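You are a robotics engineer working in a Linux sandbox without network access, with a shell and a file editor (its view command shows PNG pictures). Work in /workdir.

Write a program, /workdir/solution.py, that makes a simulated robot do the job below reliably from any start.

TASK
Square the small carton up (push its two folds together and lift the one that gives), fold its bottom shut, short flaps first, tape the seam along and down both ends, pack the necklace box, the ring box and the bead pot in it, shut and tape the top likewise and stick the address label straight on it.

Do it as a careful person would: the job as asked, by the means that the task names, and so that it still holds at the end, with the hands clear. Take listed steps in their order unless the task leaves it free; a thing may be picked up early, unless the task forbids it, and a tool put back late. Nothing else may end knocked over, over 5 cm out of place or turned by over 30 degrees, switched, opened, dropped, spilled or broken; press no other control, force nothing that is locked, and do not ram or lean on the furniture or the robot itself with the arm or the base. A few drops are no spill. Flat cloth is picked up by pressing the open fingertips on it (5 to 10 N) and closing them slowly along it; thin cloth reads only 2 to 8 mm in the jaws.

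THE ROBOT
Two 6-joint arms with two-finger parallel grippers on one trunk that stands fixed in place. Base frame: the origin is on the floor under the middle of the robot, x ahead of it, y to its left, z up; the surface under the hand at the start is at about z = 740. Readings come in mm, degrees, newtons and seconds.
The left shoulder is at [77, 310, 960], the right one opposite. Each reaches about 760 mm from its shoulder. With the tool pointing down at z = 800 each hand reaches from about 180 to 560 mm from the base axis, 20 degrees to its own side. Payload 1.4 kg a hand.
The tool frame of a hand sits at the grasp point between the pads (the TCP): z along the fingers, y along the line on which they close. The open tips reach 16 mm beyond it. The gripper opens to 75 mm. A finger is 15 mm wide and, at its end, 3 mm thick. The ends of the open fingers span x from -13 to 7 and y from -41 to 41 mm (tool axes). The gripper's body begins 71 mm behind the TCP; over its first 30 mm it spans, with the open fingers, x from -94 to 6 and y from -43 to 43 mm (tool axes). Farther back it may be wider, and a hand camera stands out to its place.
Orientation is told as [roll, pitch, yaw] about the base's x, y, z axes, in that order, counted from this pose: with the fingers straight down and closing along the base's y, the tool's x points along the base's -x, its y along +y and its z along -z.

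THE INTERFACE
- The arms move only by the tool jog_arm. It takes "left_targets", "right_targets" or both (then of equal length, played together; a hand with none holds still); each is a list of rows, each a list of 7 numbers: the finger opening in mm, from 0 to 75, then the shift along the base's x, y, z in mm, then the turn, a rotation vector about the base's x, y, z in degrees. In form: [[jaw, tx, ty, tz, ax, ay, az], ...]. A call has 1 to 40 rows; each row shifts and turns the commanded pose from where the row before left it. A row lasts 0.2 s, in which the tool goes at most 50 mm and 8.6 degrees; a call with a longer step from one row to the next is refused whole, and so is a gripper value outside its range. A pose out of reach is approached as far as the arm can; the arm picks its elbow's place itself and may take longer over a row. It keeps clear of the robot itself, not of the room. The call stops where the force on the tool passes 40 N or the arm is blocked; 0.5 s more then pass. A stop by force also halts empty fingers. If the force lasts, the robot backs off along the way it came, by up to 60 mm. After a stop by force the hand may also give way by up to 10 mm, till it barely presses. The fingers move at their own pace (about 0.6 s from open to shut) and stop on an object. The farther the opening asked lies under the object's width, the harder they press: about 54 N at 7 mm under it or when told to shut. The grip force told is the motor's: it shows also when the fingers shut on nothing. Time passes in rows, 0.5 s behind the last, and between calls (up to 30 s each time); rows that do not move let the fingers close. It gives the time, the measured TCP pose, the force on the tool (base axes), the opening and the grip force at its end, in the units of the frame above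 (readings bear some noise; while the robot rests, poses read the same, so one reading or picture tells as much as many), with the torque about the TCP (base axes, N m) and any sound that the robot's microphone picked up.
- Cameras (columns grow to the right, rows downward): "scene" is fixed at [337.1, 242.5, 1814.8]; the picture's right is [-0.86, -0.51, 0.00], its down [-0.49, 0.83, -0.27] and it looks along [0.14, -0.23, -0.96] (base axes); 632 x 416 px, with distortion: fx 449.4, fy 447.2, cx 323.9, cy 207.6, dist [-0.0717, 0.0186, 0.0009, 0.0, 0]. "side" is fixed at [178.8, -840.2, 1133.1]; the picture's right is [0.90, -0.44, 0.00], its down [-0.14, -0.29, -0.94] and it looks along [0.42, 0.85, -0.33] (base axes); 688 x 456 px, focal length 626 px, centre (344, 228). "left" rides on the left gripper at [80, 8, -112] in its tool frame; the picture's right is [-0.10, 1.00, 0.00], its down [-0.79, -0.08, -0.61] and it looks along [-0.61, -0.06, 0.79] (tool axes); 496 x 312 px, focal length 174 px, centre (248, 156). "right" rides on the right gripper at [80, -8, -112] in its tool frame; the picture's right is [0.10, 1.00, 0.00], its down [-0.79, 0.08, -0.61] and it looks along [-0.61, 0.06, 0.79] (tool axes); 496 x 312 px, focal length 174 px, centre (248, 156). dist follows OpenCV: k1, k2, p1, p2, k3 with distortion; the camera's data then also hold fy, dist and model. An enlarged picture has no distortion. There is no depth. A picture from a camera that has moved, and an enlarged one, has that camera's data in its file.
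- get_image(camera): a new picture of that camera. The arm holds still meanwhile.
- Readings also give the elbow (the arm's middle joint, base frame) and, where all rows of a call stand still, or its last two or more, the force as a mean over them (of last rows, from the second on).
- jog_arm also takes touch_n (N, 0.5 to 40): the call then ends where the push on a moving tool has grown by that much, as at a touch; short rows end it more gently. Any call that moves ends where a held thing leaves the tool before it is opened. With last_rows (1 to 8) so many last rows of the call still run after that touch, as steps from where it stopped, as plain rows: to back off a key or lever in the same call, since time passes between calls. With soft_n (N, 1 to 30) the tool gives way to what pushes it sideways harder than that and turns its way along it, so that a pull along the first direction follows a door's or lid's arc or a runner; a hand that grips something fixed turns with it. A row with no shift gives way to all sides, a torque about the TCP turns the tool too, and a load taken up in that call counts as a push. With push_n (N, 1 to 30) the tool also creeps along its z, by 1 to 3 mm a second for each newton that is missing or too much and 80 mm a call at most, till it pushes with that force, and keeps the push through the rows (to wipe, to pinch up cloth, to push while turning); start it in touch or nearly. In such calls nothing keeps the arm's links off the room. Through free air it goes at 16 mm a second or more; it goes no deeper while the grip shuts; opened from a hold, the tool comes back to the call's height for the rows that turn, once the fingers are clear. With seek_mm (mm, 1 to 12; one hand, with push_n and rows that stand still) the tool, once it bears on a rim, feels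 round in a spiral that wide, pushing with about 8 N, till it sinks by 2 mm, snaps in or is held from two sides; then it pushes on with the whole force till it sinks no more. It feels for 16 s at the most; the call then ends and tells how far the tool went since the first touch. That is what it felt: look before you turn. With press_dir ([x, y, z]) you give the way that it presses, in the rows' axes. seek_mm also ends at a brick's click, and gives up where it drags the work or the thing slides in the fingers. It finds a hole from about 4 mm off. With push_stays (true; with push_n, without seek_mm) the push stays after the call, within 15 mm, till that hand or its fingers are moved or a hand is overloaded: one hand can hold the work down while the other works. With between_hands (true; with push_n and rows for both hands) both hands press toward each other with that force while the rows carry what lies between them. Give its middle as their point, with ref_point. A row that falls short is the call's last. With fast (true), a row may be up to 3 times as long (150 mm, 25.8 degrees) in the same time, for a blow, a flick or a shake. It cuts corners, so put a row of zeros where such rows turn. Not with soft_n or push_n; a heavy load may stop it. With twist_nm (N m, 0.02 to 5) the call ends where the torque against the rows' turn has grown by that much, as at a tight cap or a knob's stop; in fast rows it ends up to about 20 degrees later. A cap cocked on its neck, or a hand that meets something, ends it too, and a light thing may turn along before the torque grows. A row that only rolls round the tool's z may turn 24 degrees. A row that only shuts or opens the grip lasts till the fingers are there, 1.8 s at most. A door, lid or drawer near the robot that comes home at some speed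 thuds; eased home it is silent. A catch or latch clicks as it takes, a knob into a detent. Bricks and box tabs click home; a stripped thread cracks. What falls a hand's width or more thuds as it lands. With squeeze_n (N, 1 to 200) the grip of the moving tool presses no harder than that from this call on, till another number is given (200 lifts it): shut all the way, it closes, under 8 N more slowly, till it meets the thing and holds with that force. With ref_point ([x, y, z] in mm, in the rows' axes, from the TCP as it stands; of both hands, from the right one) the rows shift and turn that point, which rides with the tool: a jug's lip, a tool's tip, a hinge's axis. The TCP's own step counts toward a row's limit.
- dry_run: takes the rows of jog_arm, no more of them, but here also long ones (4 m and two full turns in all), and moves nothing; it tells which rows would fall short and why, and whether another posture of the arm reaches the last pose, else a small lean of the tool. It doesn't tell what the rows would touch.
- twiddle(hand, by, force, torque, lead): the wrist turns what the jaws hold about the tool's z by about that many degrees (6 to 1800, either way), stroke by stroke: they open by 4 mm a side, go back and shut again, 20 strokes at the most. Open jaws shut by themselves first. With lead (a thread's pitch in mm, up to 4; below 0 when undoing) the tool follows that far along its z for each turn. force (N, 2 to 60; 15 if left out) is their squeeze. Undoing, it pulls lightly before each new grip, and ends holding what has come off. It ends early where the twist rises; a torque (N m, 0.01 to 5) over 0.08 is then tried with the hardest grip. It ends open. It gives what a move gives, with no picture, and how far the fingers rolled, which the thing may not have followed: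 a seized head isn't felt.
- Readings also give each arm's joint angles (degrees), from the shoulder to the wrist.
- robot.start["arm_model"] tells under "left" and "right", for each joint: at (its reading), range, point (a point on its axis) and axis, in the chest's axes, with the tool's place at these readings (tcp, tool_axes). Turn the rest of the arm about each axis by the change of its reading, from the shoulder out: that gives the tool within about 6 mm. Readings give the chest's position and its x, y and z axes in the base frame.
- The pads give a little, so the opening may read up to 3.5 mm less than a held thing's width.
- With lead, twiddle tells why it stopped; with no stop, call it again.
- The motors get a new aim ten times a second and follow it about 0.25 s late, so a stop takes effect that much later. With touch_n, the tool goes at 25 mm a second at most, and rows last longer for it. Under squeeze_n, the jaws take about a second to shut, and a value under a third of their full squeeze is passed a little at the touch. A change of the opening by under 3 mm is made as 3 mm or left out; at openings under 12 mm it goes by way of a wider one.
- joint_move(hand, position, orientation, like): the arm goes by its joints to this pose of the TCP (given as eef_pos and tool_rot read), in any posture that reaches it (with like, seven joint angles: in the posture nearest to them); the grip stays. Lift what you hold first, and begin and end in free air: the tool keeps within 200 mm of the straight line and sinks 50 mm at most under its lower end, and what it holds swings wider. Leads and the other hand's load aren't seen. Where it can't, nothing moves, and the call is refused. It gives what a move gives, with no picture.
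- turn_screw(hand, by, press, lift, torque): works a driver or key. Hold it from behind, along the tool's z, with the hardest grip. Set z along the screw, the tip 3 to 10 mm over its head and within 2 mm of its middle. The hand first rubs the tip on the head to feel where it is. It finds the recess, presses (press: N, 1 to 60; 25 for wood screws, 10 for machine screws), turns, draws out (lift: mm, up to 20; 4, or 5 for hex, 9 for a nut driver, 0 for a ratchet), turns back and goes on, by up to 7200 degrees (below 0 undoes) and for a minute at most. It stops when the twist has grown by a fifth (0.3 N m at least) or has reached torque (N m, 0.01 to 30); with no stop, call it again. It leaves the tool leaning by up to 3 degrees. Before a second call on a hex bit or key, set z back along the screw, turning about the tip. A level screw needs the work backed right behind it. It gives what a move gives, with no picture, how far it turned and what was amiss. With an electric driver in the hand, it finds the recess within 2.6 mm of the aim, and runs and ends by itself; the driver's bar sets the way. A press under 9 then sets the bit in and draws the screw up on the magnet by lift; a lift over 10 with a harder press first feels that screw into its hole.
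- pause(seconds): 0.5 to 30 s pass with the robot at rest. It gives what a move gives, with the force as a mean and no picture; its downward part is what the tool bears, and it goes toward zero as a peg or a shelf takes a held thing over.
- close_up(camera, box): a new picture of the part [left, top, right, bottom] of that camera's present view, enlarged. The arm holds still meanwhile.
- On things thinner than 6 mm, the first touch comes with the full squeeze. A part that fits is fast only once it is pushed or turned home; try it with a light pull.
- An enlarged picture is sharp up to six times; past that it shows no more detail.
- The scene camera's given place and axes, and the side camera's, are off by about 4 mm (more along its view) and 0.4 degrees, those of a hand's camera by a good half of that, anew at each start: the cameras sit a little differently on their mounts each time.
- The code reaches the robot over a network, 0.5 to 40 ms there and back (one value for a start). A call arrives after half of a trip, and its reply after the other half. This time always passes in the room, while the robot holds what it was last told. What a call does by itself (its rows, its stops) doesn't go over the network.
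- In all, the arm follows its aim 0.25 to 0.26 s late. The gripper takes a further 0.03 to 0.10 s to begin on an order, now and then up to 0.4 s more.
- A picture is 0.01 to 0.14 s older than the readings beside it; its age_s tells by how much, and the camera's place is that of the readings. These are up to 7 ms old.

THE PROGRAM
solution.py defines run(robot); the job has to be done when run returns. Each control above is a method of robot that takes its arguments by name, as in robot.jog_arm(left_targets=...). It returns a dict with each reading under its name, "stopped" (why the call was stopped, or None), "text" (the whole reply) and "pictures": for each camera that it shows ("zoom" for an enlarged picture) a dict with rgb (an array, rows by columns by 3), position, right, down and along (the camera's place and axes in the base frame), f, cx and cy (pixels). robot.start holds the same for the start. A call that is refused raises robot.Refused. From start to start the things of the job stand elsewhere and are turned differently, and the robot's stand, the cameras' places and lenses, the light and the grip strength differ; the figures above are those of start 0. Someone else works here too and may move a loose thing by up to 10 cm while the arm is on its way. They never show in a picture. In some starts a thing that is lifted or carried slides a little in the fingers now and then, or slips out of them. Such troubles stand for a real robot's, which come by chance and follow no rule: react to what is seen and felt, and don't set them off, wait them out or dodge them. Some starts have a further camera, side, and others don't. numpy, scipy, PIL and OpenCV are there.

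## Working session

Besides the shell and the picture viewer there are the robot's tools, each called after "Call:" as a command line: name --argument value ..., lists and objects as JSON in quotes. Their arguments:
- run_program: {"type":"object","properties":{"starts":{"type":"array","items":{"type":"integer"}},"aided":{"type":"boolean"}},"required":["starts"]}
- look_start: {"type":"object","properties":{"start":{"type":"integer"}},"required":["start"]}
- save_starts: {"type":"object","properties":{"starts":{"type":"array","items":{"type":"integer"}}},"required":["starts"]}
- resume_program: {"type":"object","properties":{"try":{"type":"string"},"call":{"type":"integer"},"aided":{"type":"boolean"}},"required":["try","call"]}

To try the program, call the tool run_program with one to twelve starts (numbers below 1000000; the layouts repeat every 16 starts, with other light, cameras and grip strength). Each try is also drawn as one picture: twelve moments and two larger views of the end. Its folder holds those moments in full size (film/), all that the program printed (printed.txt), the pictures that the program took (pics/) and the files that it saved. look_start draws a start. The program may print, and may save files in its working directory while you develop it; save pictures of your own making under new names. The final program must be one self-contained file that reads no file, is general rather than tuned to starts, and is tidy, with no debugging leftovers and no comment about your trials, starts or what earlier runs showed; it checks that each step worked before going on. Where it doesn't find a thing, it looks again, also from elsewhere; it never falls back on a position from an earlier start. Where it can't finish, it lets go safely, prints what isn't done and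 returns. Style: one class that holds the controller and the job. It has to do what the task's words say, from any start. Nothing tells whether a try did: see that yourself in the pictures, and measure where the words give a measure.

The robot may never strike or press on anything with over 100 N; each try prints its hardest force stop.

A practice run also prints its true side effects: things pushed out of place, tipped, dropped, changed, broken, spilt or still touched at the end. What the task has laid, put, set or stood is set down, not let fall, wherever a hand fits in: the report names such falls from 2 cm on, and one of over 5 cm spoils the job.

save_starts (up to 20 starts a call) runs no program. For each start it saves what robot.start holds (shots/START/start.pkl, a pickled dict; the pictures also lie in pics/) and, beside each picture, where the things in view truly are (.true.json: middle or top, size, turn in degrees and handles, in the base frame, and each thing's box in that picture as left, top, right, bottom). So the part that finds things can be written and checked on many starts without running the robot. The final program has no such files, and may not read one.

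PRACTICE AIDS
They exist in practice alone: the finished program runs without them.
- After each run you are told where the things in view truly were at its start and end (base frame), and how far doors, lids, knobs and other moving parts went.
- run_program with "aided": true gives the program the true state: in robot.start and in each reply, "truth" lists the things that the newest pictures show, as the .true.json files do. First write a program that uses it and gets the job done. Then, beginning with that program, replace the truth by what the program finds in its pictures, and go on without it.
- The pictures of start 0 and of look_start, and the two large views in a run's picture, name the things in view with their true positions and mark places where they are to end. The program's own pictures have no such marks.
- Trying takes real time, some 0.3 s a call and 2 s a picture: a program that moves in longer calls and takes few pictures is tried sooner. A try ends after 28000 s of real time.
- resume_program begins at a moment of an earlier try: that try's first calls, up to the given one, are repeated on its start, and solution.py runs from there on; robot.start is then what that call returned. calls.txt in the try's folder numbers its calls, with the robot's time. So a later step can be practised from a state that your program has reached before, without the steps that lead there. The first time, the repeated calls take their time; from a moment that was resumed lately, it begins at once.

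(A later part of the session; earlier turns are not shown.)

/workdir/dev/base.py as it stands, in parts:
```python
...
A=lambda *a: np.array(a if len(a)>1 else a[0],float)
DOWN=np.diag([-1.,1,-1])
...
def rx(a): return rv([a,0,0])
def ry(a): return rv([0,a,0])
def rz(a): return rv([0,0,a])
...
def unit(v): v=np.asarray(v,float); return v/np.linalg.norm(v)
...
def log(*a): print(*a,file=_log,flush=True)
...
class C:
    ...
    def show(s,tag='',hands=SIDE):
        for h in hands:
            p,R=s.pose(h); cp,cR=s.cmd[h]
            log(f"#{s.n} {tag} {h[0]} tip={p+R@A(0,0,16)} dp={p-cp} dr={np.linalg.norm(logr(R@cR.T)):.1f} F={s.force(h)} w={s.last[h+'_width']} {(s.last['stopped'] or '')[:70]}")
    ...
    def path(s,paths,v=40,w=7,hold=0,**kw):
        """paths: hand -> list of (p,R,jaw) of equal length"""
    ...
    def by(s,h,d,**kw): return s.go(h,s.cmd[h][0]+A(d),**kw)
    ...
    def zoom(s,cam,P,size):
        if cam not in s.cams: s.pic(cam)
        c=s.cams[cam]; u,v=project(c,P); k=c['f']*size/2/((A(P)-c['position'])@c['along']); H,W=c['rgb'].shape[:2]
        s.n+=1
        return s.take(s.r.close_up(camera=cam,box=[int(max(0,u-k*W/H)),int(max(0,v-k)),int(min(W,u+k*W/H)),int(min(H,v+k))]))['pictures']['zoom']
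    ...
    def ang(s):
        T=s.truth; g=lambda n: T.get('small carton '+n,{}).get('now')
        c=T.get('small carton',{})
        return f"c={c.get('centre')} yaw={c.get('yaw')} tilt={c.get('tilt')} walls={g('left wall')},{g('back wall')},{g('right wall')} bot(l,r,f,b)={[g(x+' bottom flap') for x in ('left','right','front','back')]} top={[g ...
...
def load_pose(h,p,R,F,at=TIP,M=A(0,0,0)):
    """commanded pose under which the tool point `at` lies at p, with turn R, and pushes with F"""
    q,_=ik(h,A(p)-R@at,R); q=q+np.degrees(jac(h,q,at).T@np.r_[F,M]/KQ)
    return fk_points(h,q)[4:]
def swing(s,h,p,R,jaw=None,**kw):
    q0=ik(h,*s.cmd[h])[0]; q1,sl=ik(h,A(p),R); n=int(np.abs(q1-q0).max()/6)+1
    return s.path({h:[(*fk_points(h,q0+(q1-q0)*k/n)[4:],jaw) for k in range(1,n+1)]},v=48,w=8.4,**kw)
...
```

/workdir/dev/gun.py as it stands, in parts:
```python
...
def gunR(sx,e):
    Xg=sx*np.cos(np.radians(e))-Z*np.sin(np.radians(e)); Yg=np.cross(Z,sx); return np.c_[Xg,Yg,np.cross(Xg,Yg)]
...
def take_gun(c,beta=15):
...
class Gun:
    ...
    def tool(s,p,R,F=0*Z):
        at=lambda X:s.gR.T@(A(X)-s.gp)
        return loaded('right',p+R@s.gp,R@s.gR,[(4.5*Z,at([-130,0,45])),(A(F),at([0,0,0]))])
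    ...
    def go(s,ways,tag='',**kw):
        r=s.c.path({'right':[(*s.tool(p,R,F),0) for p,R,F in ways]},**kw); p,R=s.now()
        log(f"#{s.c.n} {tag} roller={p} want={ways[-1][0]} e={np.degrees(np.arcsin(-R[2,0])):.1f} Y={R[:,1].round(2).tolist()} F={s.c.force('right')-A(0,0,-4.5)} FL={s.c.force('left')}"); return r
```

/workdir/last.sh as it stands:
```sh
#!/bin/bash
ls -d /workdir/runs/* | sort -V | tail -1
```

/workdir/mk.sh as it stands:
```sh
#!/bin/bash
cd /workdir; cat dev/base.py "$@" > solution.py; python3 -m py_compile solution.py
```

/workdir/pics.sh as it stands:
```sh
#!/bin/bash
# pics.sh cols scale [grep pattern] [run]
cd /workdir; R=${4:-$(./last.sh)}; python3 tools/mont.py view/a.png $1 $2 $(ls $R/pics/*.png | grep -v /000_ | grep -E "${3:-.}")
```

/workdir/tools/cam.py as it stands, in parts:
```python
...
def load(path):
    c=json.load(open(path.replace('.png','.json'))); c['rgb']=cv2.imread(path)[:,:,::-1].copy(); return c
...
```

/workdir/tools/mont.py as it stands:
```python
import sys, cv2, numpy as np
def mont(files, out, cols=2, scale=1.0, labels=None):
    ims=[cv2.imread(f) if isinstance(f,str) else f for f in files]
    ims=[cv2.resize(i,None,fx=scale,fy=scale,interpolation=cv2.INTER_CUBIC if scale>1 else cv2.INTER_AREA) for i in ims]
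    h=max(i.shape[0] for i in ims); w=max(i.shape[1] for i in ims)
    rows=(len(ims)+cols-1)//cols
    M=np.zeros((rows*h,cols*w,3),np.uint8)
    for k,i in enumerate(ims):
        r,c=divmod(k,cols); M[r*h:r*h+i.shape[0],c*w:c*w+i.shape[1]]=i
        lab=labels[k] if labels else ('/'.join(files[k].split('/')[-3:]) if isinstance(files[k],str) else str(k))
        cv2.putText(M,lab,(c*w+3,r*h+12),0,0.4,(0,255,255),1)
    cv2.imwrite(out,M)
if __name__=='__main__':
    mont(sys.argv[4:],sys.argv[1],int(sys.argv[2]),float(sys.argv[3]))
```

```bash
cd /workdir && tail -n +8 $(./last.sh)/log.txt | cut -c1-250; ./pics.sh 3 0.8 'zoom|scene|left'
```

```text
[-0.19, 0.12, -0.03]
#21 over roller=[ 415.2 -290.2  795.7] want=[ 413. -293.  792.] e=45.6 Y=[1.0, -0.0, 0.01] F=[ 0.1 -0.2 -2.2] FL=[-2.9  3.  16.6]
{'name': 'red tape gun', 'centre': [425.0, -228.0, 927.0], 'size': [307.0, 125.0, 58.0], 'yaw': -90.0, 'tilt': 88, 'foot_top_z': [774.0, 1079.0], 'handles': [[424.0, -149.0, 979.0]]}
#23 press roller=[ 420.1 -287.2  766.8] want=[ 413. -293.  762.] e=46.3 Y=[1.0, 0.0, 0.03] F=[-0.4  0.9  4.7] FL=[-3.1  2.8 15.8]
#25 pull roller=[ 415.2 -269.   766.2] want=[ 413. -268.  762.] e=45.0 Y=[1.0, -0.0, 0.01] F=[-0.8 -1.5  4. ] FL=[-2.1  2.5 16.9]
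#27 pull roller=[ 413.4 -245.3  766.4] want=[ 413. -243.  762.] e=44.9 Y=[1.0, -0.01, 0.01] F=[-0.4 -1.3  2.4] FL=[-2.7  3.5 17.2]
#29 pull roller=[ 413.3 -219.1  766. ] want=[ 413. -218.  762.] e=45.0 Y=[1.0, -0.0, 0.01] F=[ 0.5 -0.3  3.7] FL=[-3.1  2.8 17. ]
#31 pull roller=[ 413.3 -195.6  766. ] want=[ 413. -193.  762.] e=44.9 Y=[1.0, -0.01, 0.01] F=[-0.8 -0.4  3.6] FL=[-1.9  3.4 17.2]
#33 lift roller=[ 412.4 -193.2  791.5] want=[ 413. -193.  792.] e=44.8 Y=[1.0, 0.01, -0.01] F=[-0.8 -1.6  0.1] FL=[-1.7  2.5 16.8]
```

View /workdir/view/a.png

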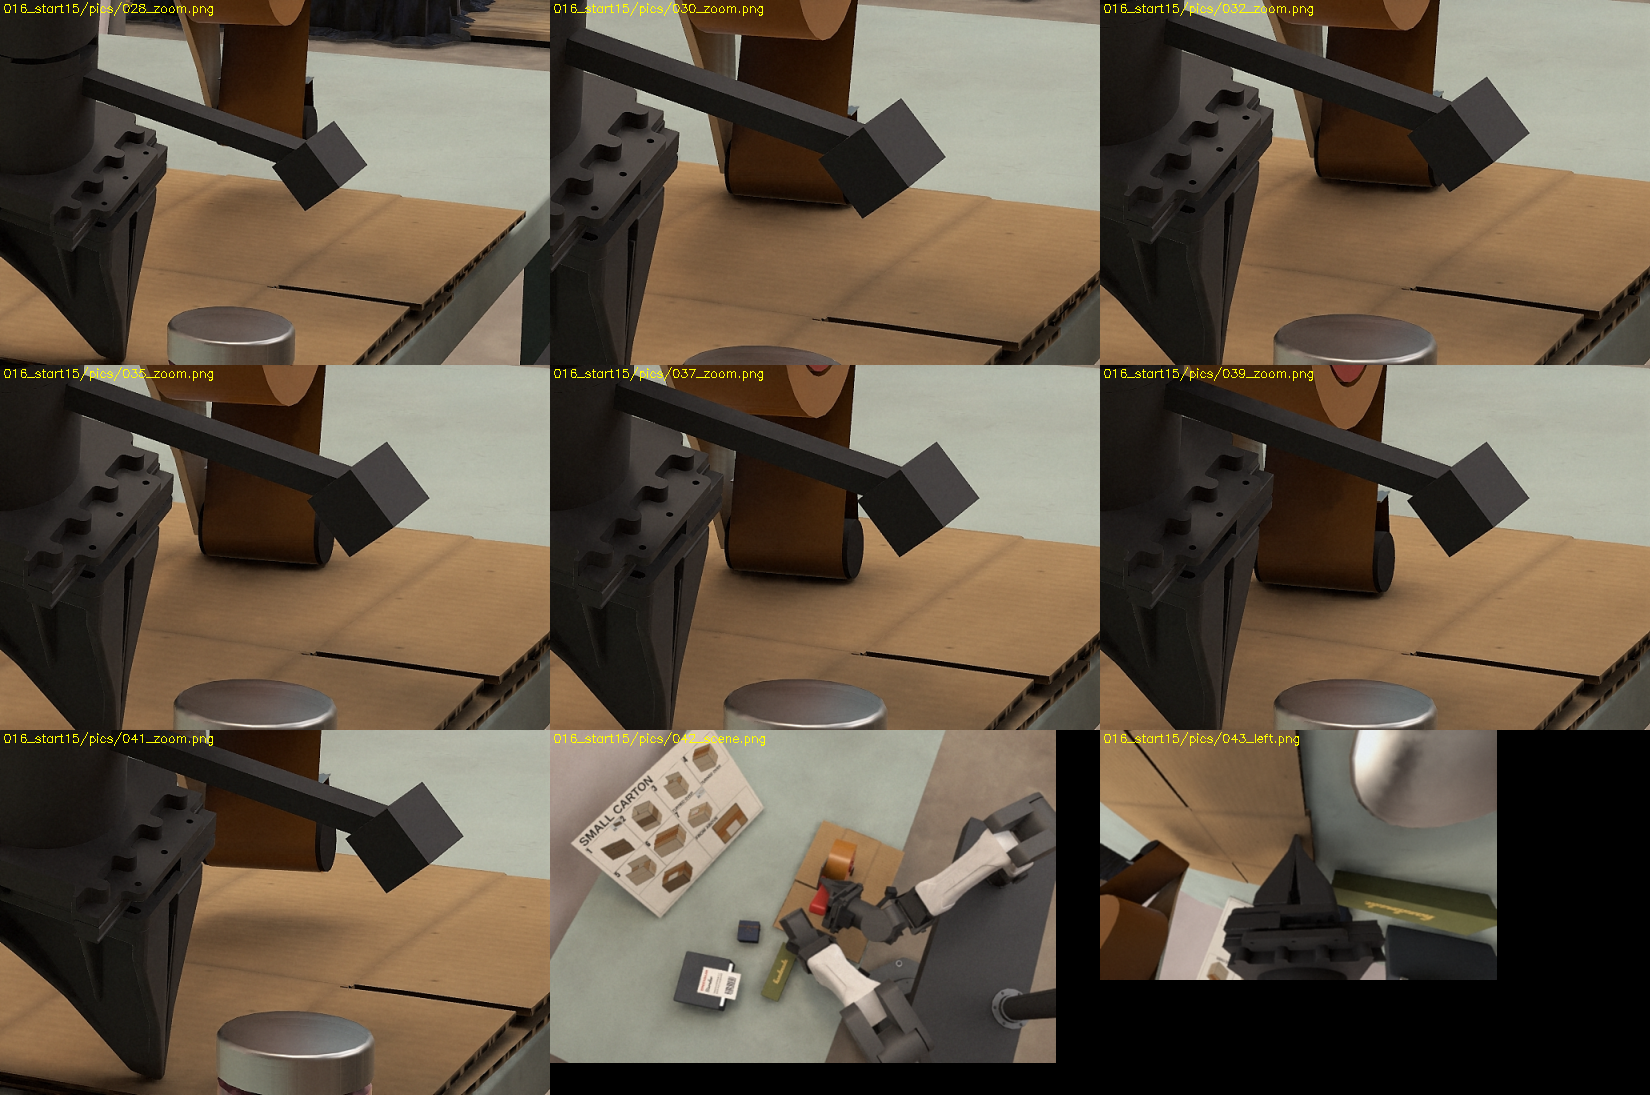

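```bash
cd /workdir && cat > dev/e7.py <<'E'
def run(robot):
    import os; log(os.getcwd(), os.path.exists('/workdir/runs'), os.listdir('.'))
    c=C(robot); h='right'; t=c.truth['small carton']; g=Gun(c,*take_gun(c))
    sx=A(0,-1,0); o=A(t['centre']); o[2]=750
    c.go('left',o+A(0,60,100),ry(-15)@rx(-25)@DOWN,0); c.go('left',*load_pose('left',o+A(0,70,-2),ry(-15)@rx(-25)@DOWN,-10*Z),v=15)
    R=gunR(sx,45); s=o+sx*210+Z*14+A(-5,0,0)
    c.by(h,Z*100); c.swing(h,*g.tool(s+Z*120,R)); g.go([(s+Z*30,R,0*Z)],'over')
    for F in (6,10,16):
        g.go([(s,R,-Z*F)],'press',v=8,hold=3); s=s-sx*40
        g.go([(s,R,-Z*F)],'pull',v=8); c.zoom('scene',s+sx*30,160)
    g.go([(s+Z*40,R,0*Z)],'lift',v=8); c.zoom('side',s,150); c.zoom('scene',s+sx*30,160)
    g.go([(s+Z*40,gunR(sx,90),0*Z)],'tilt',v=8);c.zoom('scene',s+sx*30,160); c.zoom('side',s,150)
E
./mk.sh dev/gun.py dev/e7.py
```

```text
(no output)
```

Call:
run_program --starts '[15]' --aided true

```text
start 15: the program ran to its end; ended at 60 s after 36 calls; force stops 0; side effects: order carton left is still touched; order gun is still touched; picture: runs/017_start15/film.png
truly, at the start (base frame, mm): small carton middle [413.0, -93.0, 742.0], turned -92.0 degrees; necklace box middle [471.0, 102.0, 753.0], turned -90.0 degrees; small carton inside top [369.0, -91.0, 813.0], turned -92.0 degrees; ring box middle [585.0, 39.0, 758.0], turned 108.0 degrees; bead pot middle [316.0, 65.0, 767.0], turned 53.0 degrees; address label middle [586.0, 186.0, 815.0], turned -79.0 degrees; small carton left bottom flap middle [332.0, -60.0, 748.0], turned to 0.0 degrees (shut 90.0, open 0.0); small carton front bottom flap middle [327.0, -90.0, 742.0], turned to 0.0 degrees (shut 90.0, open 0.0);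 small carton back bottom flap middle [322.0, -229.0, 751.0], turned to 0.0 degrees (shut 90.0, open 0.0); small carton left wall middle [414.0, -62.0, 748.0], turned to 2.0 degrees (shut 90.0, open 0.0); small carton back wall middle [409.0, -232.0, 751.0], turned to 178.0 degrees (shut 90.0, open 0.0); small carton left top flap middle [497.0, -65.0, 748.0], turned to 0.0 degrees (shut 90.0, open 0.0); small carton front top flap middle [500.0, -96.0, 742.0], turned to 0.0 degrees (shut 90.0, open 0.0); small carton back top flap middle [495.0, -235.0, 751.0], turned to 0.0 degrees (shut 90.0, open 0.0); red tape gun middle [499.0, -463.0, 769.0], turned 5.0 degrees
truly, at the end (base frame, mm): small carton middle [414.0, -94.0, 742.0], turned -92.0 degrees; necklace box middle [471.0, 102.0, 753.0], turned -90.0 degrees; small carton inside top [369.0, -92.0, 813.0], turned -92.0 degrees; ring box middle [585.0, 39.0, 758.0], turned 108.0 degrees; bead pot middle [316.0, 65.0, 767.0], turned 53.0 degrees; address label middle [586.0, 186.0, 815.0], turned -79.0 degrees; small carton left wall middle [415.0, -63.0, 748.0], turned to 2.0 degrees (shut 90.0, open 0.0); red tape gun middle [415.0, -243.0, 940.0], turned -160.0 degrees; small carton left bottom flap middle [333.0, -61.0, 748.0], turned to 0.0 degrees (shut 90.0, open 0.0); small carton front bottom flap middle [328.0, -91.0, 742.0], turned to 0.0 degrees (shut 90.0, open 0.0); small carton left top flap middle [498.0, -66.0, 748.0], turned to 0.0 degrees (shut 90.0, open 0.0); small carton front top flap middle [500.0, -97.0, 742.0], turned to 0.0 degrees (shut 90.0, open 0.0); small carton back wall middle [409.0, -233.0, 751.0], turned to 178.0 degrees (shut 90.0, open 0.0); small carton back bottom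 flap middle [323.0, -230.0, 751.0], turned to 0.0 degrees (shut 90.0, open 0.0); small carton back top flap middle [495.0, -236.0, 751.0], turned to 0.0 degrees (shut 90.0, open 0.0); label feeder middle [624.0, 194.0, 777.0], turned -79.0 degrees
truly, parts that move: small carton left bottom flap turns from 90 (shut) to 0 (open) degrees: 0 at the start, 0 to 0 on the way, 0 at the end; small carton front bottom flap turns from 90 (shut) to 0 (open) degrees: 0 at the start, 0 to 0 on the way, 0 at the end; small carton back bottom flap turns from 90 (shut) to 0 (open) degrees: 0 at the start, 0 to 0 on the way, 0 at the end; small carton left wall turns from 90 (shut) to 0 (open) degrees: 2 at the start, 2 to 2.1 on the way, 2 at the end; small carton back wall turns from 90 (shut) to 0 (open) degrees: 178 at the start, 178 to 178 on the way, 178 at the end; small carton left top flap turns from 90 (shut) to 0 (open) degrees: 0 at the start, 0 to 0 on the way, 0 at the end; small carton front top flap turns from 90 (shut) to 0 (open) degrees: 0 at the start, 0 to 0 on the way, 0 at the end; small carton back top flap turns from 90 (shut) to 0 (open) degrees: 0 at the start, 0 to 0 on the way, 0 at the end
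```

```bash
cd /workdir && head -1 $(./last.sh)/log.txt; tail -n +10 $(./last.sh)/log.txt | cut -c1-250; ./pics.sh 3 0.8 'zoom|scene|left'
```

```text
/workdir/runs/017_start15 True ['log.txt', '.link', 'solution.py', 'printed.txt', 'pics']
#21 over roller=[ 410.6 -297.6  798.4] want=[ 408. -303.  794.] e=45.8 Y=[1.0, 0.0, 0.01] F=[-1.3 -1.   1.1] FL=[-1.6  2.9 16.5]
#22 press roller=[ 415.1 -292.4  765.6] want=[ 408. -303.  764.] e=46.9 Y=[1.0, 0.01, 0.03] F=[-1.   0.2  7.5] FL=[-2.9  2.6 15.7]
#23 pull roller=[ 407.7 -265.6  765. ] want=[ 408. -263.  764.] e=44.7 Y=[1.0, -0.01, 0.0] F=[-0.5 -1.3  5.7] FL=[-2.   2.2 16.8]
#25 press roller=[ 407.1 -263.4  763.7] want=[ 408. -263.  764.] e=44.9 Y=[1.0, -0.01, 0.0] F=[-0.6 -1.4  9. ] FL=[-2.3  3.3 16.9]
#26 pull roller=[ 404.9 -228.1  763.7] want=[ 408. -223.  764.] e=44.3 Y=[1.0, -0.02, -0.0] F=[-1.3 -1.8  8. ] FL=[-1.9  2.9 16.4]
#28 press roller=[ 404.6 -225.4  761.2] want=[ 408. -223.  764.] e=44.9 Y=[1.0, -0.02, -0.0] F=[ 1.5 -0.2 14.1] FL=[-2.3  2.5 15.1]
   ! right hand out of reach, approached as far as the arm can: row 6 (row 6: the arm would meet the other arm; short by 7.0 mm and 0.0 degrees)
#29 pull roller=[ 400.9 -205.5  760.4] want=[ 408. -183.  764.] e=43.0 Y=[1.0, -0.02, -0.02] F=[-0.3 -2.7 12.3] FL=[-2.   2.1 16.7]
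#31 lift roller=[ 406.2 -192.2  800.9] want=[ 408. -183.  804.] e=45.1 Y=[1.0, 0.0, -0.0] F=[ 0.2 -0.9  2.9] FL=[-2.3  3.1 16.5]
#34 tilt roller=[ 412.5 -190.5  806.6] want=[ 408. -183.  804.] e=89.5 Y=[1.0, -0.0, 0.01] F=[0.2 1.8 0.6] FL=[-2.8  2.5 15.9]
```

View /workdir/view/a.png

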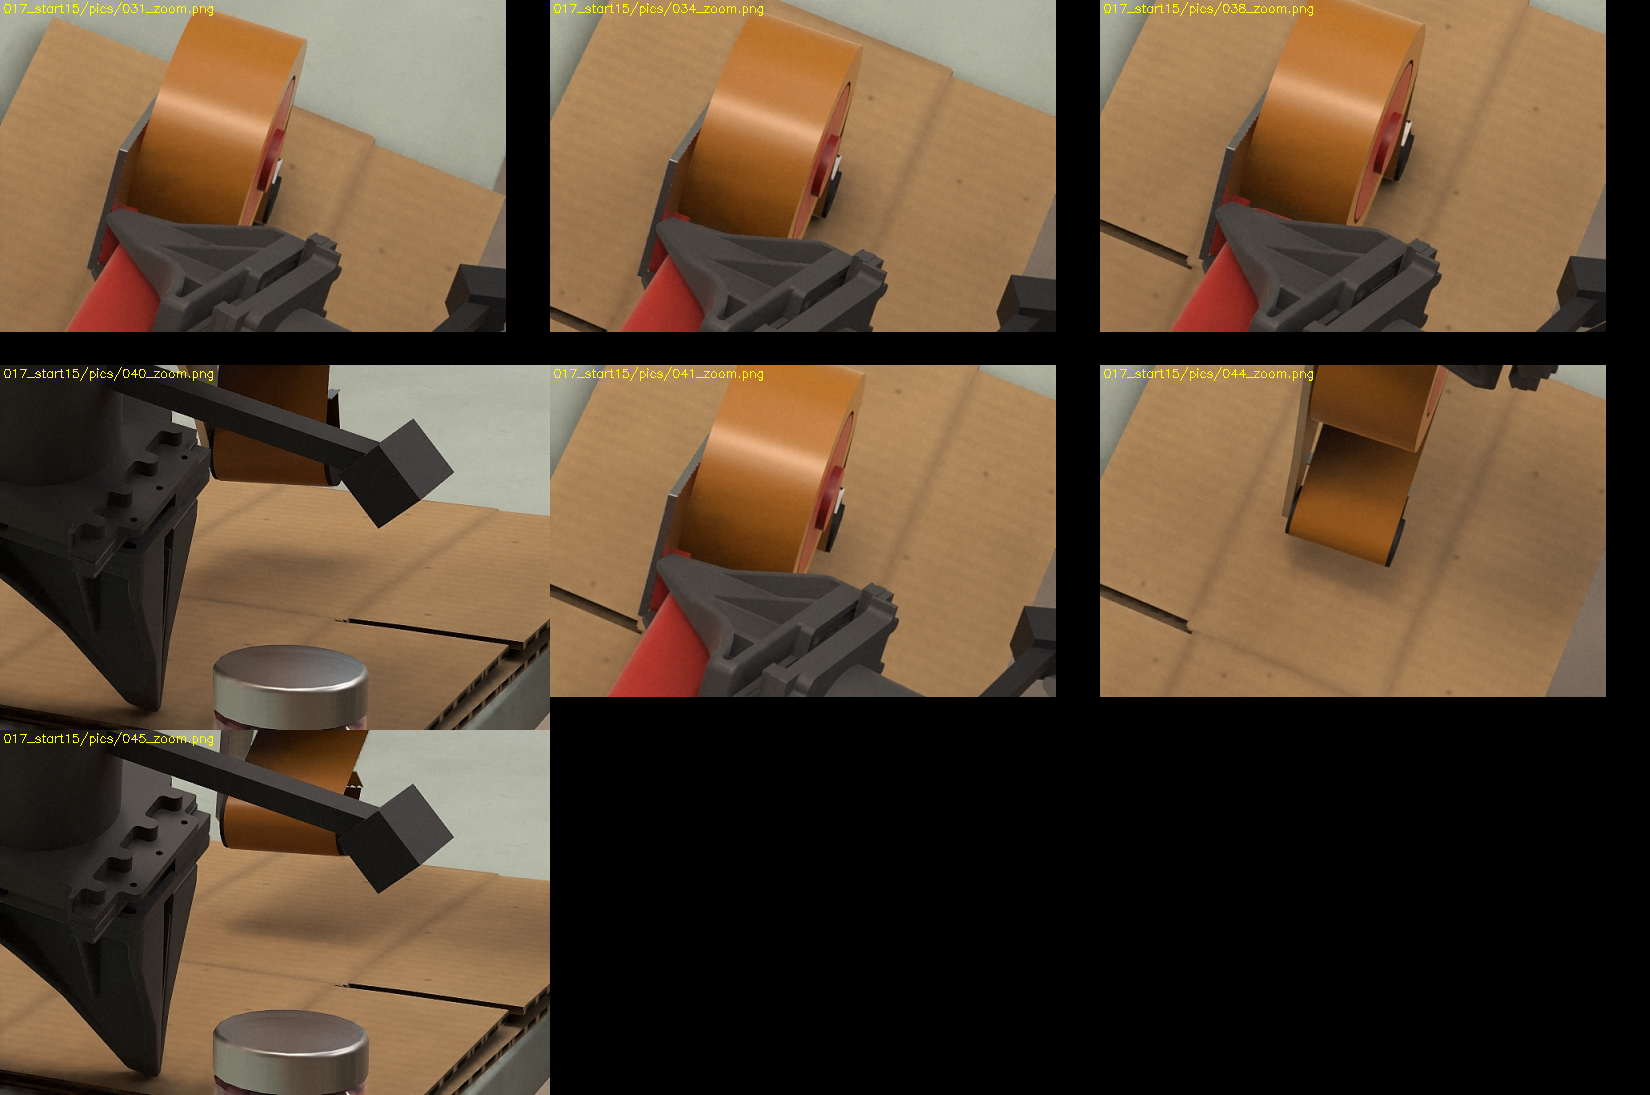

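```bash
cd /workdir && mkdir -p ck && cat >> dev/base.py <<'E'
import pickle,os
def save(s,name,**kw):
    pickle.dump(({k:v for k,v in s.__dict__.items() if k not in('r',)},kw),open(f'/workdir/ck/{name}.pkl','wb')); log('CHECKPOINT',name,os.path.basename(os.getcwd()),s.n)
def restore(s,name):
    d,kw=pickle.load(open(f'/workdir/ck/{name}.pkl','rb')); s.__dict__.update(d); return kw
C.save=save; C.restore=restore
E
cat > dev/e7.py <<'E'
def run(robot):
    c=C(robot); h='right'; t=c.truth['small carton']; g=Gun(c,*take_gun(c))
    sx=A(0,-1,0); o=A(t['centre']); o[2]=750
    R=gunR(sx,45); s=o+sx*210+Z*14+A(-5,0,0)
    c.by(h,Z*100); c.swing(h,*g.tool(s+Z*120,R)); c.save('gun15',gp=g.gp,gR=g.gR,o=o)
    def stroke(s,sx,e,F,L=60):
        R=gunR(sx,e); c.swing(h,*g.tool(s+Z*60,R)); g.go([(s+Z*15,R,0*Z)]); g.go([(s,R,-Z*F)],'press',v=8,hold=5)
        g.go([(s-sx*L,R,-Z*F)],'pull',v=8); g.go([(s-sx*L+Z*30,R,0*Z)],'lift',v=8); c.zoom('side',s-sx*L/2,200); c.zoom('scene',s,200); c.by(h,Z*40)
    stroke(o+A(-5,-180,14),sx,10,7)
    stroke(o+A(-5,-180,14),sx,90,7)
    stroke(o+A(85,-180,14),sx,45,7)
    stroke(o+A(50,30,12),A(1,0,0),45,7)
E
./mk.sh dev/gun.py dev/e7.py
```

```text
(no output)
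```

Call:
run_program --starts '[15]' --aided true

```text
start 15: the program ran to its end; ended at 85 s after 50 calls; force stops 0; side effects: order gun is still touched; picture: runs/018_start15/film.png
truly, at the start (base frame, mm): small carton middle [413.0, -93.0, 742.0], turned -92.0 degrees; necklace box middle [471.0, 102.0, 753.0], turned -90.0 degrees; small carton inside top [369.0, -91.0, 813.0], turned -92.0 degrees; ring box middle [585.0, 39.0, 758.0], turned 108.0 degrees; bead pot middle [316.0, 65.0, 767.0], turned 53.0 degrees; address label middle [586.0, 186.0, 815.0], turned -79.0 degrees; small carton left bottom flap middle [332.0, -60.0, 748.0], turned to 0.0 degrees (shut 90.0, open 0.0); small carton front bottom flap middle [327.0, -90.0, 742.0], turned to 0.0 degrees (shut 90.0, open 0.0); small carton back bottom flap middle [322.0, -229.0, 751.0], turned to 0.0 degrees (shut 90.0, open 0.0); small carton left wall middle [414.0, -62.0, 748.0], turned to 2.0 degrees (shut 90.0, open 0.0); small carton back wall middle [409.0, -232.0, 751.0], turned to 178.0 degrees (shut 90.0, open 0.0); small carton left top flap middle [497.0, -65.0, 748.0], turned to 0.0 degrees (shut 90.0, open 0.0); small carton front top flap middle [500.0, -96.0, 742.0], turned to 0.0 degrees (shut 90.0, open 0.0); small carton back top flap middle [495.0, -235.0, 751.0], turned to 0.0 degrees (shut 90.0, open 0.0); red tape gun middle [499.0, -463.0, 769.0], turned 5.0 degrees
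truly, at the end (base frame, mm): small carton middle [413.0, -93.0, 742.0], turned -92.0 degrees; necklace box middle [471.0, 102.0, 753.0], turned -90.0 degrees; small carton inside top [369.0, -91.0, 813.0], turned -92.0 degrees; ring box middle [585.0, 39.0, 758.0], turned 108.0 degrees; bead pot middle [316.0, 65.0, 767.0], turned 53.0 degrees; address label middle [586.0, 186.0, 815.0], turned -79.0 degrees; red tape gun middle [345.0, -61.0, 959.0], turned 1.0 degrees; small carton left bottom flap middle [332.0, -60.0, 748.0], turned to 0.0 degrees (shut 90.0, open 0.0); small carton front bottom flap middle [327.0, -90.0, 742.0], turned to 0.0 degrees (shut 90.0, open 0.0); small carton left wall middle [414.0, -62.0, 748.0], turned to 2.0 degrees (shut 90.0, open 0.0); small carton back bottom flap middle [322.0, -229.0, 751.0], turned to 0.0 degrees (shut 90.0, open 0.0); small carton left top flap middle [497.0, -65.0, 748.0], turned to 0.0 degrees (shut 90.0, open 0.0); small carton back wall middle [409.0, -232.0, 751.0], turned to 178.0 degrees (shut 90.0, open 0.0); small carton front top flap middle [500.0, -95.0, 742.0], turned to 0.0 degrees (shut 90.0, open 0.0); small carton back top flap middle [495.0, -235.0, 750.0], turned to 0.5 degrees (shut 90.0, open 0.0)
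truly, parts that move: small carton left bottom flap turns from 90 (shut) to 0 (open) degrees: 0 at the start, 0 to 0 on the way, 0 at the end; small carton front bottom flap turns from 90 (shut) to 0 (open) degrees: 0 at the start, 0 to 0 on the way, 0 at the end; small carton back bottom flap turns from 90 (shut) to 0 (open) degrees: 0 at the start, 0 to 0 on the way, 0 at the end; small carton left wall turns from 90 (shut) to 0 (open) degrees: 2 at the start, 2 to 2 on the way, 2 at the end; small carton back wall turns from 90 (shut) to 0 (open) degrees: 178 at the start, 178 to 178 on the way, 178 at the end; small carton left top flap turns from 90 (shut) to 0 (open) degrees: 0 at the start, 0 to 0 on the way, 0 at the end; small carton front top flap turns from 90 (shut) to 0 (open) degrees: 0 at the start, 0 to 0 on the way, 0 at the end; small carton back top flap turns from 90 (shut) to 0 (open) degrees: 0 at the start, 0 to 0.5 on the way, 0.5 at the end
```

```bash
cd /workdir && tail -n +9 $(./last.sh)/log.txt | cut -c1-250; ./pics.sh 4 0.65 'zoom|scene|left'
```

```text
CHECKPOINT gun15 018_start15 18
#20  roller=[ 409.9 -272.9  779.6] want=[ 408. -273.  779.] e=10.2 Y=[1.0, 0.0, 0.0] F=[-0.8  0.1  3.2] FL=[-0.4 -0.1 -1.2]
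#21 press roller=[ 413.3 -265.7  758.5] want=[ 408. -273.  764.] e=13.3 Y=[1.0, 0.01, 0.02] F=[ 1.2 -0.3  8.1] FL=[-0.4 -0.2 -0.1]
#22 pull roller=[ 408.1 -213.6  759.5] want=[ 408. -213.  764.] e=11.7 Y=[1.0, -0.01, 0.02] F=[-0.2 -1.8  6.1] FL=[ 0.1 -0.5  0.1]
#23 lift roller=[ 406.8 -213.1  790.5] want=[ 408. -213.  794.] e=10.1 Y=[1.0, -0.01, -0.0] F=[ 1.4  1.3 -1.9] FL=[-0.9 -0.5 -0.1]
#28  roller=[ 409.5 -272.4  782.4] want=[ 408. -273.  779.] e=89.4 Y=[1.0, 0.0, 0.01] F=[0.8 1.2 2. ] FL=[ 0.  -0.7  0.3]
#29 press roller=[ 407.4 -272.1  765.6] want=[ 408. -273.  764.] e=89.7 Y=[1.0, 0.0, -0.0] F=[-0.4 -0.2  8.4] FL=[0.3 0.5 0.5]
#30 pull roller=[ 414.2 -221.5  767.9] want=[ 408. -213.  764.] e=88.2 Y=[1.0, -0.01, 0.02] F=[-1.  -2.5  8.7] FL=[0.3 0.2 0.6]
#31 lift roller=[ 408.6 -211.   793.2] want=[ 408. -213.  794.] e=89.8 Y=[1.0, 0.0, 0.0] F=[-0.1 -0.5  0.4] FL=[-0.1  0.8  0. ]
#36  roller=[ 503.9 -269.8  778. ] want=[ 498. -273.  779.] e=45.6 Y=[1.0, 0.0, 0.01] F=[-0.9 -1.2  2.1] FL=[-0.5 -0.2 -0.7]
#37 press roller=[ 500.3 -266.9  763.5] want=[ 498. -273.  764.] e=46.6 Y=[1.0, -0.01, 0.01] F=[-1.  -0.4  7.3] FL=[-0.2  0.2 -0.4]
#38 pull roller=[ 494.9 -219.3  764.8] want=[ 498. -213.  764.] e=44.2 Y=[1.0, -0.01, -0.0] F=[-1.1 -2.8  6.7] FL=[0.4 0.7 0.1]
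#39 lift roller=[ 499.6 -212.2  793.2] want=[ 498. -213.  794.] e=45.3 Y=[1.0, -0.01, 0.0] F=[ 0.   0.2 -2.1] FL=[ 0.  -0.2  0. ]
#44  roller=[464.5 -61.6 780.3] want=[463. -63. 777.] e=44.4 Y=[0.01, 1.0, 0.0] F=[ 0.2 -0.4  2. ] FL=[-0.6 -0.2  0.7]
#45 press roller=[464.1 -57.  768.3] want=[463. -63. 762.] e=44.4 Y=[-0.01, 1.0, 0.01] F=[-0.9 -0.9  9.8] FL=[0.4 0.3 0. ]
#46 pull roller=[412.5 -60.6 770. ] want=[403. -63. 762.] e=43.5 Y=[-0.0, 1.0, 0.01] F=[1.7 0.9 6.5] FL=[-0.7 -0.6 -1.4]
#47 lift roller=[405.9 -63.1 792.7] want=[403. -63. 792.] e=44.7 Y=[0.0, 1.0, -0.0] F=[-0.3  0.6  0.6] FL=[ 0.8 -1.1  0. ]
```

View /workdir/view/a.png

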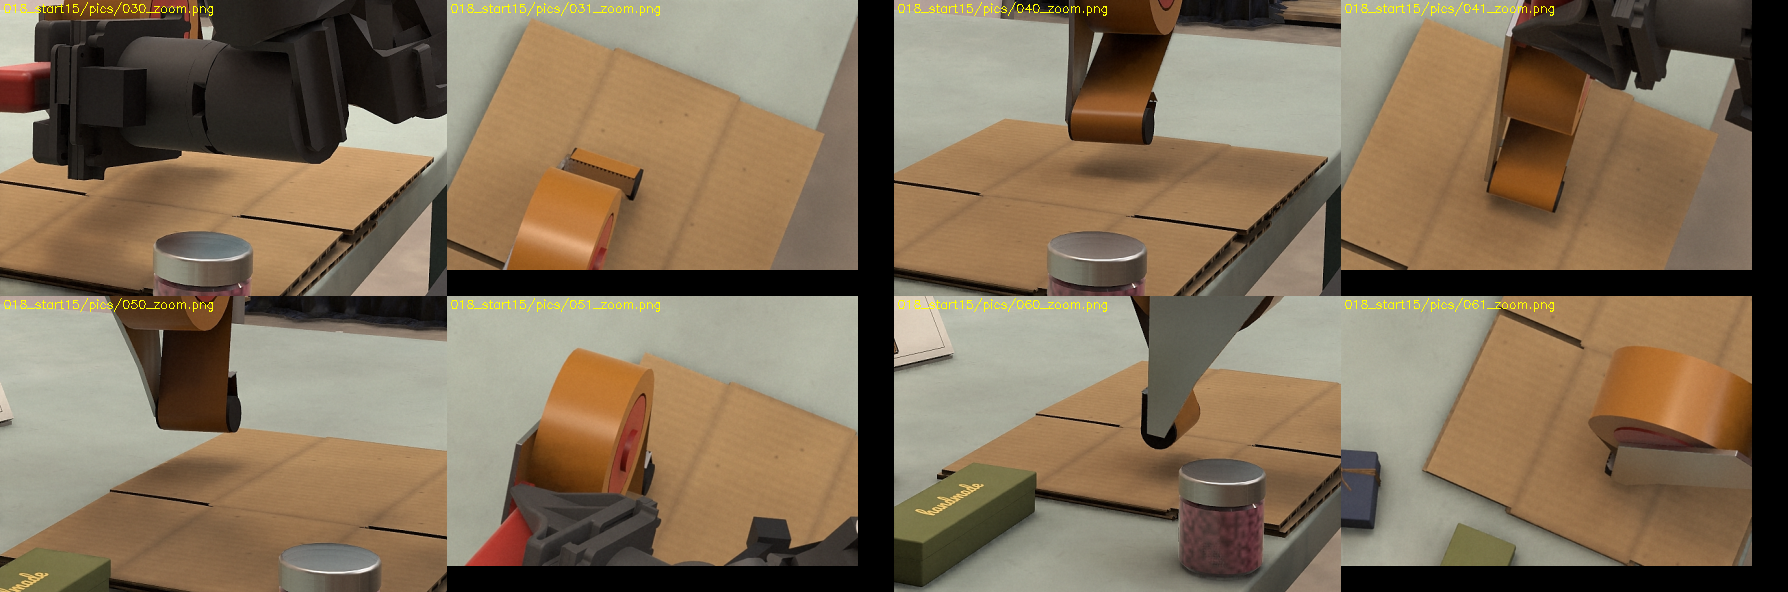

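```bash
cd /workdir && cat > dev/e8.py <<'E'
def run(robot):
    c=C(robot); t=c.truth['small carton']; o=A(t['centre']); Q=rz(t['yaw']+90); ex=Q@A(0,-1,0); o[2]=740
    RL=Q@ry(-5)@rx(-35)@DOWN; RR=Q@ry(-15)@rx(2)@DOWN
    a=o-ex*115; b=o+ex*255
    def way(a,b,Fa,Fb,RL=RL,RR=RR): return (*load_pose('left',a,RL,Fa),0),(*load_pose('right',b,RR,Fb),0)
    def both(*ws,v=15,hold=0): c.path({'left':[w[0] for w in ws],'right':[w[1] for w in ws]},v=v,w=4,hold=hold)
    def look(tag): c.zoom('side',o+ex*50+Z*50,350); log(tag,c.ang())
    both(way(a+Z*100,b+Z*100,0*Z,0*Z),v=40); both(way(a+Z*12,b+Z*12,0*Z,0*Z),way(a,b,-5*Z,-2*Z))
    a=o-ex*101+Z*1; b=o+ex*243
    both(way(a,b,ex*8-Z*5,-ex*8-Z*1),v=6)
    d=ex*343+Z*14; u=unit(d)
    both(*[way(a,a+d,u*F-Z*(6+F*.1),-u*F+Z*.4) for F in (12,18,25)],v=8,hold=2)
    def arc(th,F,lean=35):
        t=np.radians(th); d=ex*(204+140*np.cos(t))+Z*(140*np.sin(t)-3); u=unit(d)
        return way(a,a+d,u*F-Z*6,-u*F,RR=Q@ry(-15)@rx(2-th*.1)@DOWN,RL=Q@ry(-5)@rx(-lean)@DOWN)
    both(*[arc(*w) for w in ((12,20),(18,14),(25,9),(40,5),(60,3),(80,2),(90,2))],v=8); look('90')
    both(arc(70,0),arc(50,0),arc(35,0),v=8); look('free')
    both(arc(50,0),arc(70,1,45),arc(90,2,55),arc(105,2,55),arc(115,2,55),v=8); look('115')
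    both(arc(100,0,55),arc(80,0,55),arc(55,0,55),v=8); look('free')
    both(arc(80,0,55),arc(100,2,60),arc(120,2,62),arc(132,2,62),v=8); look('132')
    both(arc(115,0,62),arc(95,0,62),arc(70,0,62),v=8); look('free')
    robot.pause(seconds=30); look('30s')
E
./mk.sh dev/e8.py
```

```text
(no output)
```

Call:
run_program --starts '[2]' --aided true

```text
start 2: the program ran to its end; ended at 76 s after 18 calls; force stops 0; side effects: order carton left is still touched; order chain box is still touched; picture: runs/019_start2/film.png
truly, at the start (base frame, mm): small carton middle [438.0, -122.0, 742.0], turned -90.0 degrees; necklace box middle [497.0, 101.0, 753.0], turned 110.0 degrees; small carton inside top [394.0, -122.0, 813.0], turned -90.0 degrees; ring box middle [560.0, 265.0, 758.0], turned 19.0 degrees; bead pot middle [370.0, 194.0, 767.0], turned -110.0 degrees; address label middle [660.0, 131.0, 815.0], turned -120.0 degrees; small carton left bottom flap middle [356.0, -91.0, 748.0], turned to 0.0 degrees (shut 90.0, open 0.0); small carton front bottom flap middle [352.0, -122.0, 742.0], turned to 0.0 degrees (shut 90.0, open 0.0); small carton left wall middle [439.0, -92.0, 748.0], turned to 2.0 degrees (shut 90.0, open 0.0); small carton back bottom flap middle [351.0, -261.0, 751.0], turned to 0.0 degrees (shut 90.0, open 0.0); small carton right bottom flap middle [355.0, -292.0, 744.0], turned to -0.0 degrees (shut 90.0, open 0.0); small carton back wall middle [437.0, -262.0, 751.0], turned to 178.0 degrees (shut 90.0, open 0.0); small carton left top flap middle [521.0, -93.0, 748.0], turned to 0.0 degrees (shut 90.0, open 0.0); small carton right wall middle [437.0, -293.0, 744.0], turned to 2.0 degrees (shut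 90.0, open 0.0); small carton front top flap middle [525.0, -123.0, 742.0], turned to 0.0 degrees (shut 90.0, open 0.0); small carton back top flap middle [524.0, -263.0, 751.0], turned to 0.0 degrees (shut 90.0, open 0.0)
truly, at the end (base frame, mm): small carton middle [443.0, -128.0, 746.0], turned -96.0 degrees; necklace box middle [511.0, 96.0, 753.0], turned 111.0 degrees; small carton inside top [398.0, -125.0, 817.0], turned -96.0 degrees; ring box middle [560.0, 265.0, 758.0], turned 19.0 degrees; bead pot middle [370.0, 194.0, 767.0], turned -110.0 degrees; address label middle [660.0, 131.0, 815.0], turned -120.0 degrees; small carton left wall middle [452.0, -44.0, 820.0], turned to 77.7 degrees (shut 90.0, open 0.0); small carton right wall middle [430.0, -246.0, 811.0], turned to 77.7 degrees (shut 90.0, open 0.0); small carton left bottom flap middle [370.0, -35.0, 820.0], turned to 0.0 degrees (shut 90.0, open 0.0); small carton right top flap middle [512.0, -255.0, 811.0], turned to -0.0 degrees (shut 90.0, open 0.0); small carton back wall middle [439.0, -162.0, 885.0], turned to 102.3 degrees (shut 90.0, open 0.0); small carton left top flap middle [534.0, -54.0, 819.0], turned to 1.2 degrees (shut 90.0, open 0.0); small carton right bottom flap middle [348.0, -237.0, 811.0], turned to -0.0 degrees (shut 90.0, open 0.0); small carton back top flap middle [525.0, -172.0, 885.0], turned to -0.1 degrees (shut 90.0, open 0.0); small carton front bottom flap middle [357.0, -118.0, 746.0], turned to 0.8 degrees (shut 90.0, open 0.0); small carton back bottom flap middle [353.0, -153.0, 885.0], turned to 0.0 degrees (shut 90.0, open 0.0)
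truly, parts that move: small carton left bottom flap turns from 90 (shut) to 0 (open) degrees: 0 at the start, 0 to 0 on the way, 0 at the end; small carton front bottom flap turns from 90 (shut) to 0 (open) degrees: 0 at the start, 0 to 0.8 on the way, 0.8 at the end; small carton left wall turns from 90 (shut) to 0 (open) degrees: 2 at the start, 2 to 135 on the way, 77.7 at the end; small carton back bottom flap turns from 90 (shut) to 0 (open) degrees: 0 at the start, 0 to 0 on the way, 0 at the end; small carton right bottom flap turns from 90 (shut) to 0 (open) degrees: -0 at the start, -0 to -0 on the way, -0 at the end; small carton back wall turns from 90 (shut) to 0 (open) degrees: 178 at the start, 45 to 178 on the way, 102.3 at the end; small carton left top flap turns from 90 (shut) to 0 (open) degrees: 0 at the start, 0 to 2.7 on the way, 1.2 at the end; small carton right wall turns from 90 (shut) to 0 (open) degrees: 2 at the start, 2 to 135 on the way, 77.7 at the end
```

```bash
cd /workdir && cat $(./last.sh)/log.txt | cut -c1-130; ./pics.sh 4 0.6 zoom
```

```text
90 c=[439.0, -122.0, 743.0] yaw=-91.0 tilt=1 walls=90.4,89.6,90.4 bot(l,r,f,b)=[0.0, -0.0, 0.0, 0.0] top=[-0.0, -0.0, 0.0, -0.0]
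free c=[440.0, -120.0, 742.0] yaw=-91.0 tilt=0 walls=36.0,144.0,36.0 bot(l,r,f,b)=[0.0, -0.0, 0.0, 0.0] top=[-0.0, -0.0, 0.0, -0.0
115 c=[440.0, -120.0, 744.0] yaw=-91.0 tilt=1 walls=116.7,63.3,116.7 bot(l,r,f,b)=[0.0, -0.0, 0.1, 0.0] top=[-0.0, -0.0, 0.0, -0.0
free c=[440.0, -120.0, 742.0] yaw=-91.0 tilt=0 walls=57.4,122.6,57.4 bot(l,r,f,b)=[0.0, -0.0, 0.1, 0.0] top=[-0.0, -0.0, 0.0, -0.0
132 c=[439.0, -131.0, 751.0] yaw=-97.0 tilt=5 walls=135.0,45.0,135.0 bot(l,r,f,b)=[0.0, -0.0, 0.7, 0.0] top=[2.7, -0.0, 0.0, -0.1]
free c=[442.0, -127.0, 746.0] yaw=-96.0 tilt=2 walls=77.9,102.1,77.9 bot(l,r,f,b)=[0.0, -0.0, 0.8, 0.0] top=[1.2, -0.0, 0.0, -0.1]
30s c=[443.0, -128.0, 746.0] yaw=-96.0 tilt=2 walls=77.7,102.3,77.7 bot(l,r,f,b)=[0.0, -0.0, 0.8, 0.0] top=[1.2, -0.0, 0.0, -0.1]
```

View /workdir/view/a.png

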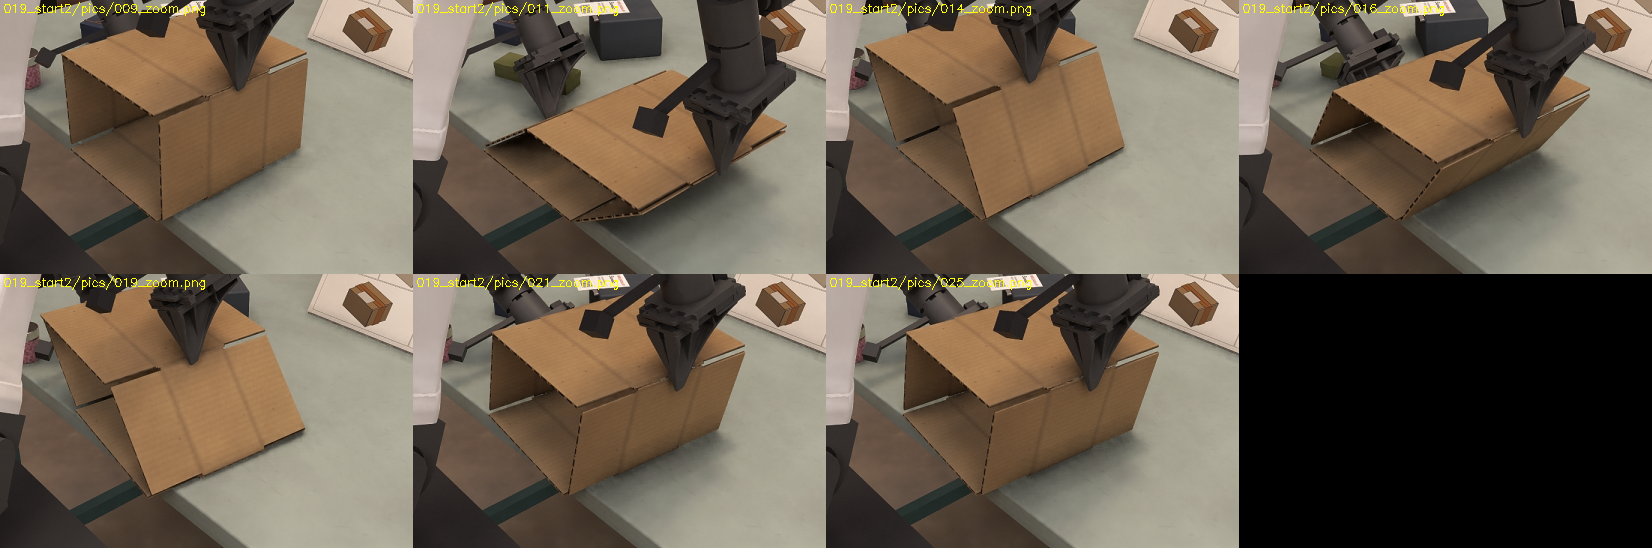

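```bash
cd /workdir && cat > dev/e9.py <<'E'
def run(robot):
    c=C(robot); t=c.truth['small carton']; o=A(t['centre']); Q=rz(t['yaw']+90); ex=Q@A(0,-1,0); o[2]=740
    RL=Q@ry(-5)@rx(-35)@DOWN; RR=Q@ry(-15)@rx(2)@DOWN
    a=o-ex*115; b=o+ex*255
    def way(a,b,Fa,Fb,RL=RL,RR=RR): return (*load_pose('left',a,RL,Fa),0),(*load_pose('right',b,RR,Fb),0)
    def both(*ws,v=15,hold=0): c.path({'left':[w[0] for w in ws],'right':[w[1] for w in ws]},v=v,w=4,hold=hold)
    def look(tag): c.zoom('side',o+ex*50+Z*50,350); log(tag,c.ang()); c.show()
    both(way(a+Z*100,b+Z*100,0*Z,0*Z),v=40); both(way(a+Z*12,b+Z*12,0*Z,0*Z),way(a,b,-5*Z,-2*Z))
    a=o-ex*101+Z*1; b=o+ex*243
    both(way(a,b,ex*8-Z*5,-ex*8-Z*1),v=6)
    d=ex*343+Z*14; u=unit(d)
    both(*[way(a,a+d,u*F-Z*(6+F*.1),-u*F+Z*.4) for F in (12,18,25)],v=8,hold=2)
    def arc(th,F,over=None,V=0,away=0*Z):
        t=np.radians(th); over=th*.4 if over is None else over
        RR=Q@ry(-15)@rx(2-over)@DOWN
        d=ex*(204+140*np.cos(t))+Z*(140*np.sin(t)+6)+RR[:,2]*10; u=unit(d)
        return way(a+away,a+d,(u*F-Z*6)*(not away.any()),-u*F-Z*V,RR=RR)
    both(*[arc(*w) for w in ((12,20),(18,14),(25,9),(40,5),(60,3),(80,2),(90,2))],v=8); look('90')
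    robot.pause(seconds=30); robot.pause(seconds=30)
    both(arc(70,0),arc(50,0),arc(35,0),arc(25,0),v=8); look('free')
    both(arc(35,1),arc(50,2),arc(70,2),arc(90,2,40,2),arc(98,2,40,5),v=8); look('98')
    W=-ex*100+Z*120
    both(arc(98,2,40,5,W*.1),arc(98,2,40,5,W),v=15); look('left away')
    both(arc(110,1,45,4,W),arc(125,0,50,4,W),arc(137,0,55,3,W),arc(148,0,55,3,W),v=8); look('148')
    both(arc(130,0,50,0,W),arc(110,0,45,0,W),arc(90,0,40,0,W),arc(70,0,40,0,W),v=8); look('free')
E
./mk.sh dev/e9.py
```

```text
(no output)
```

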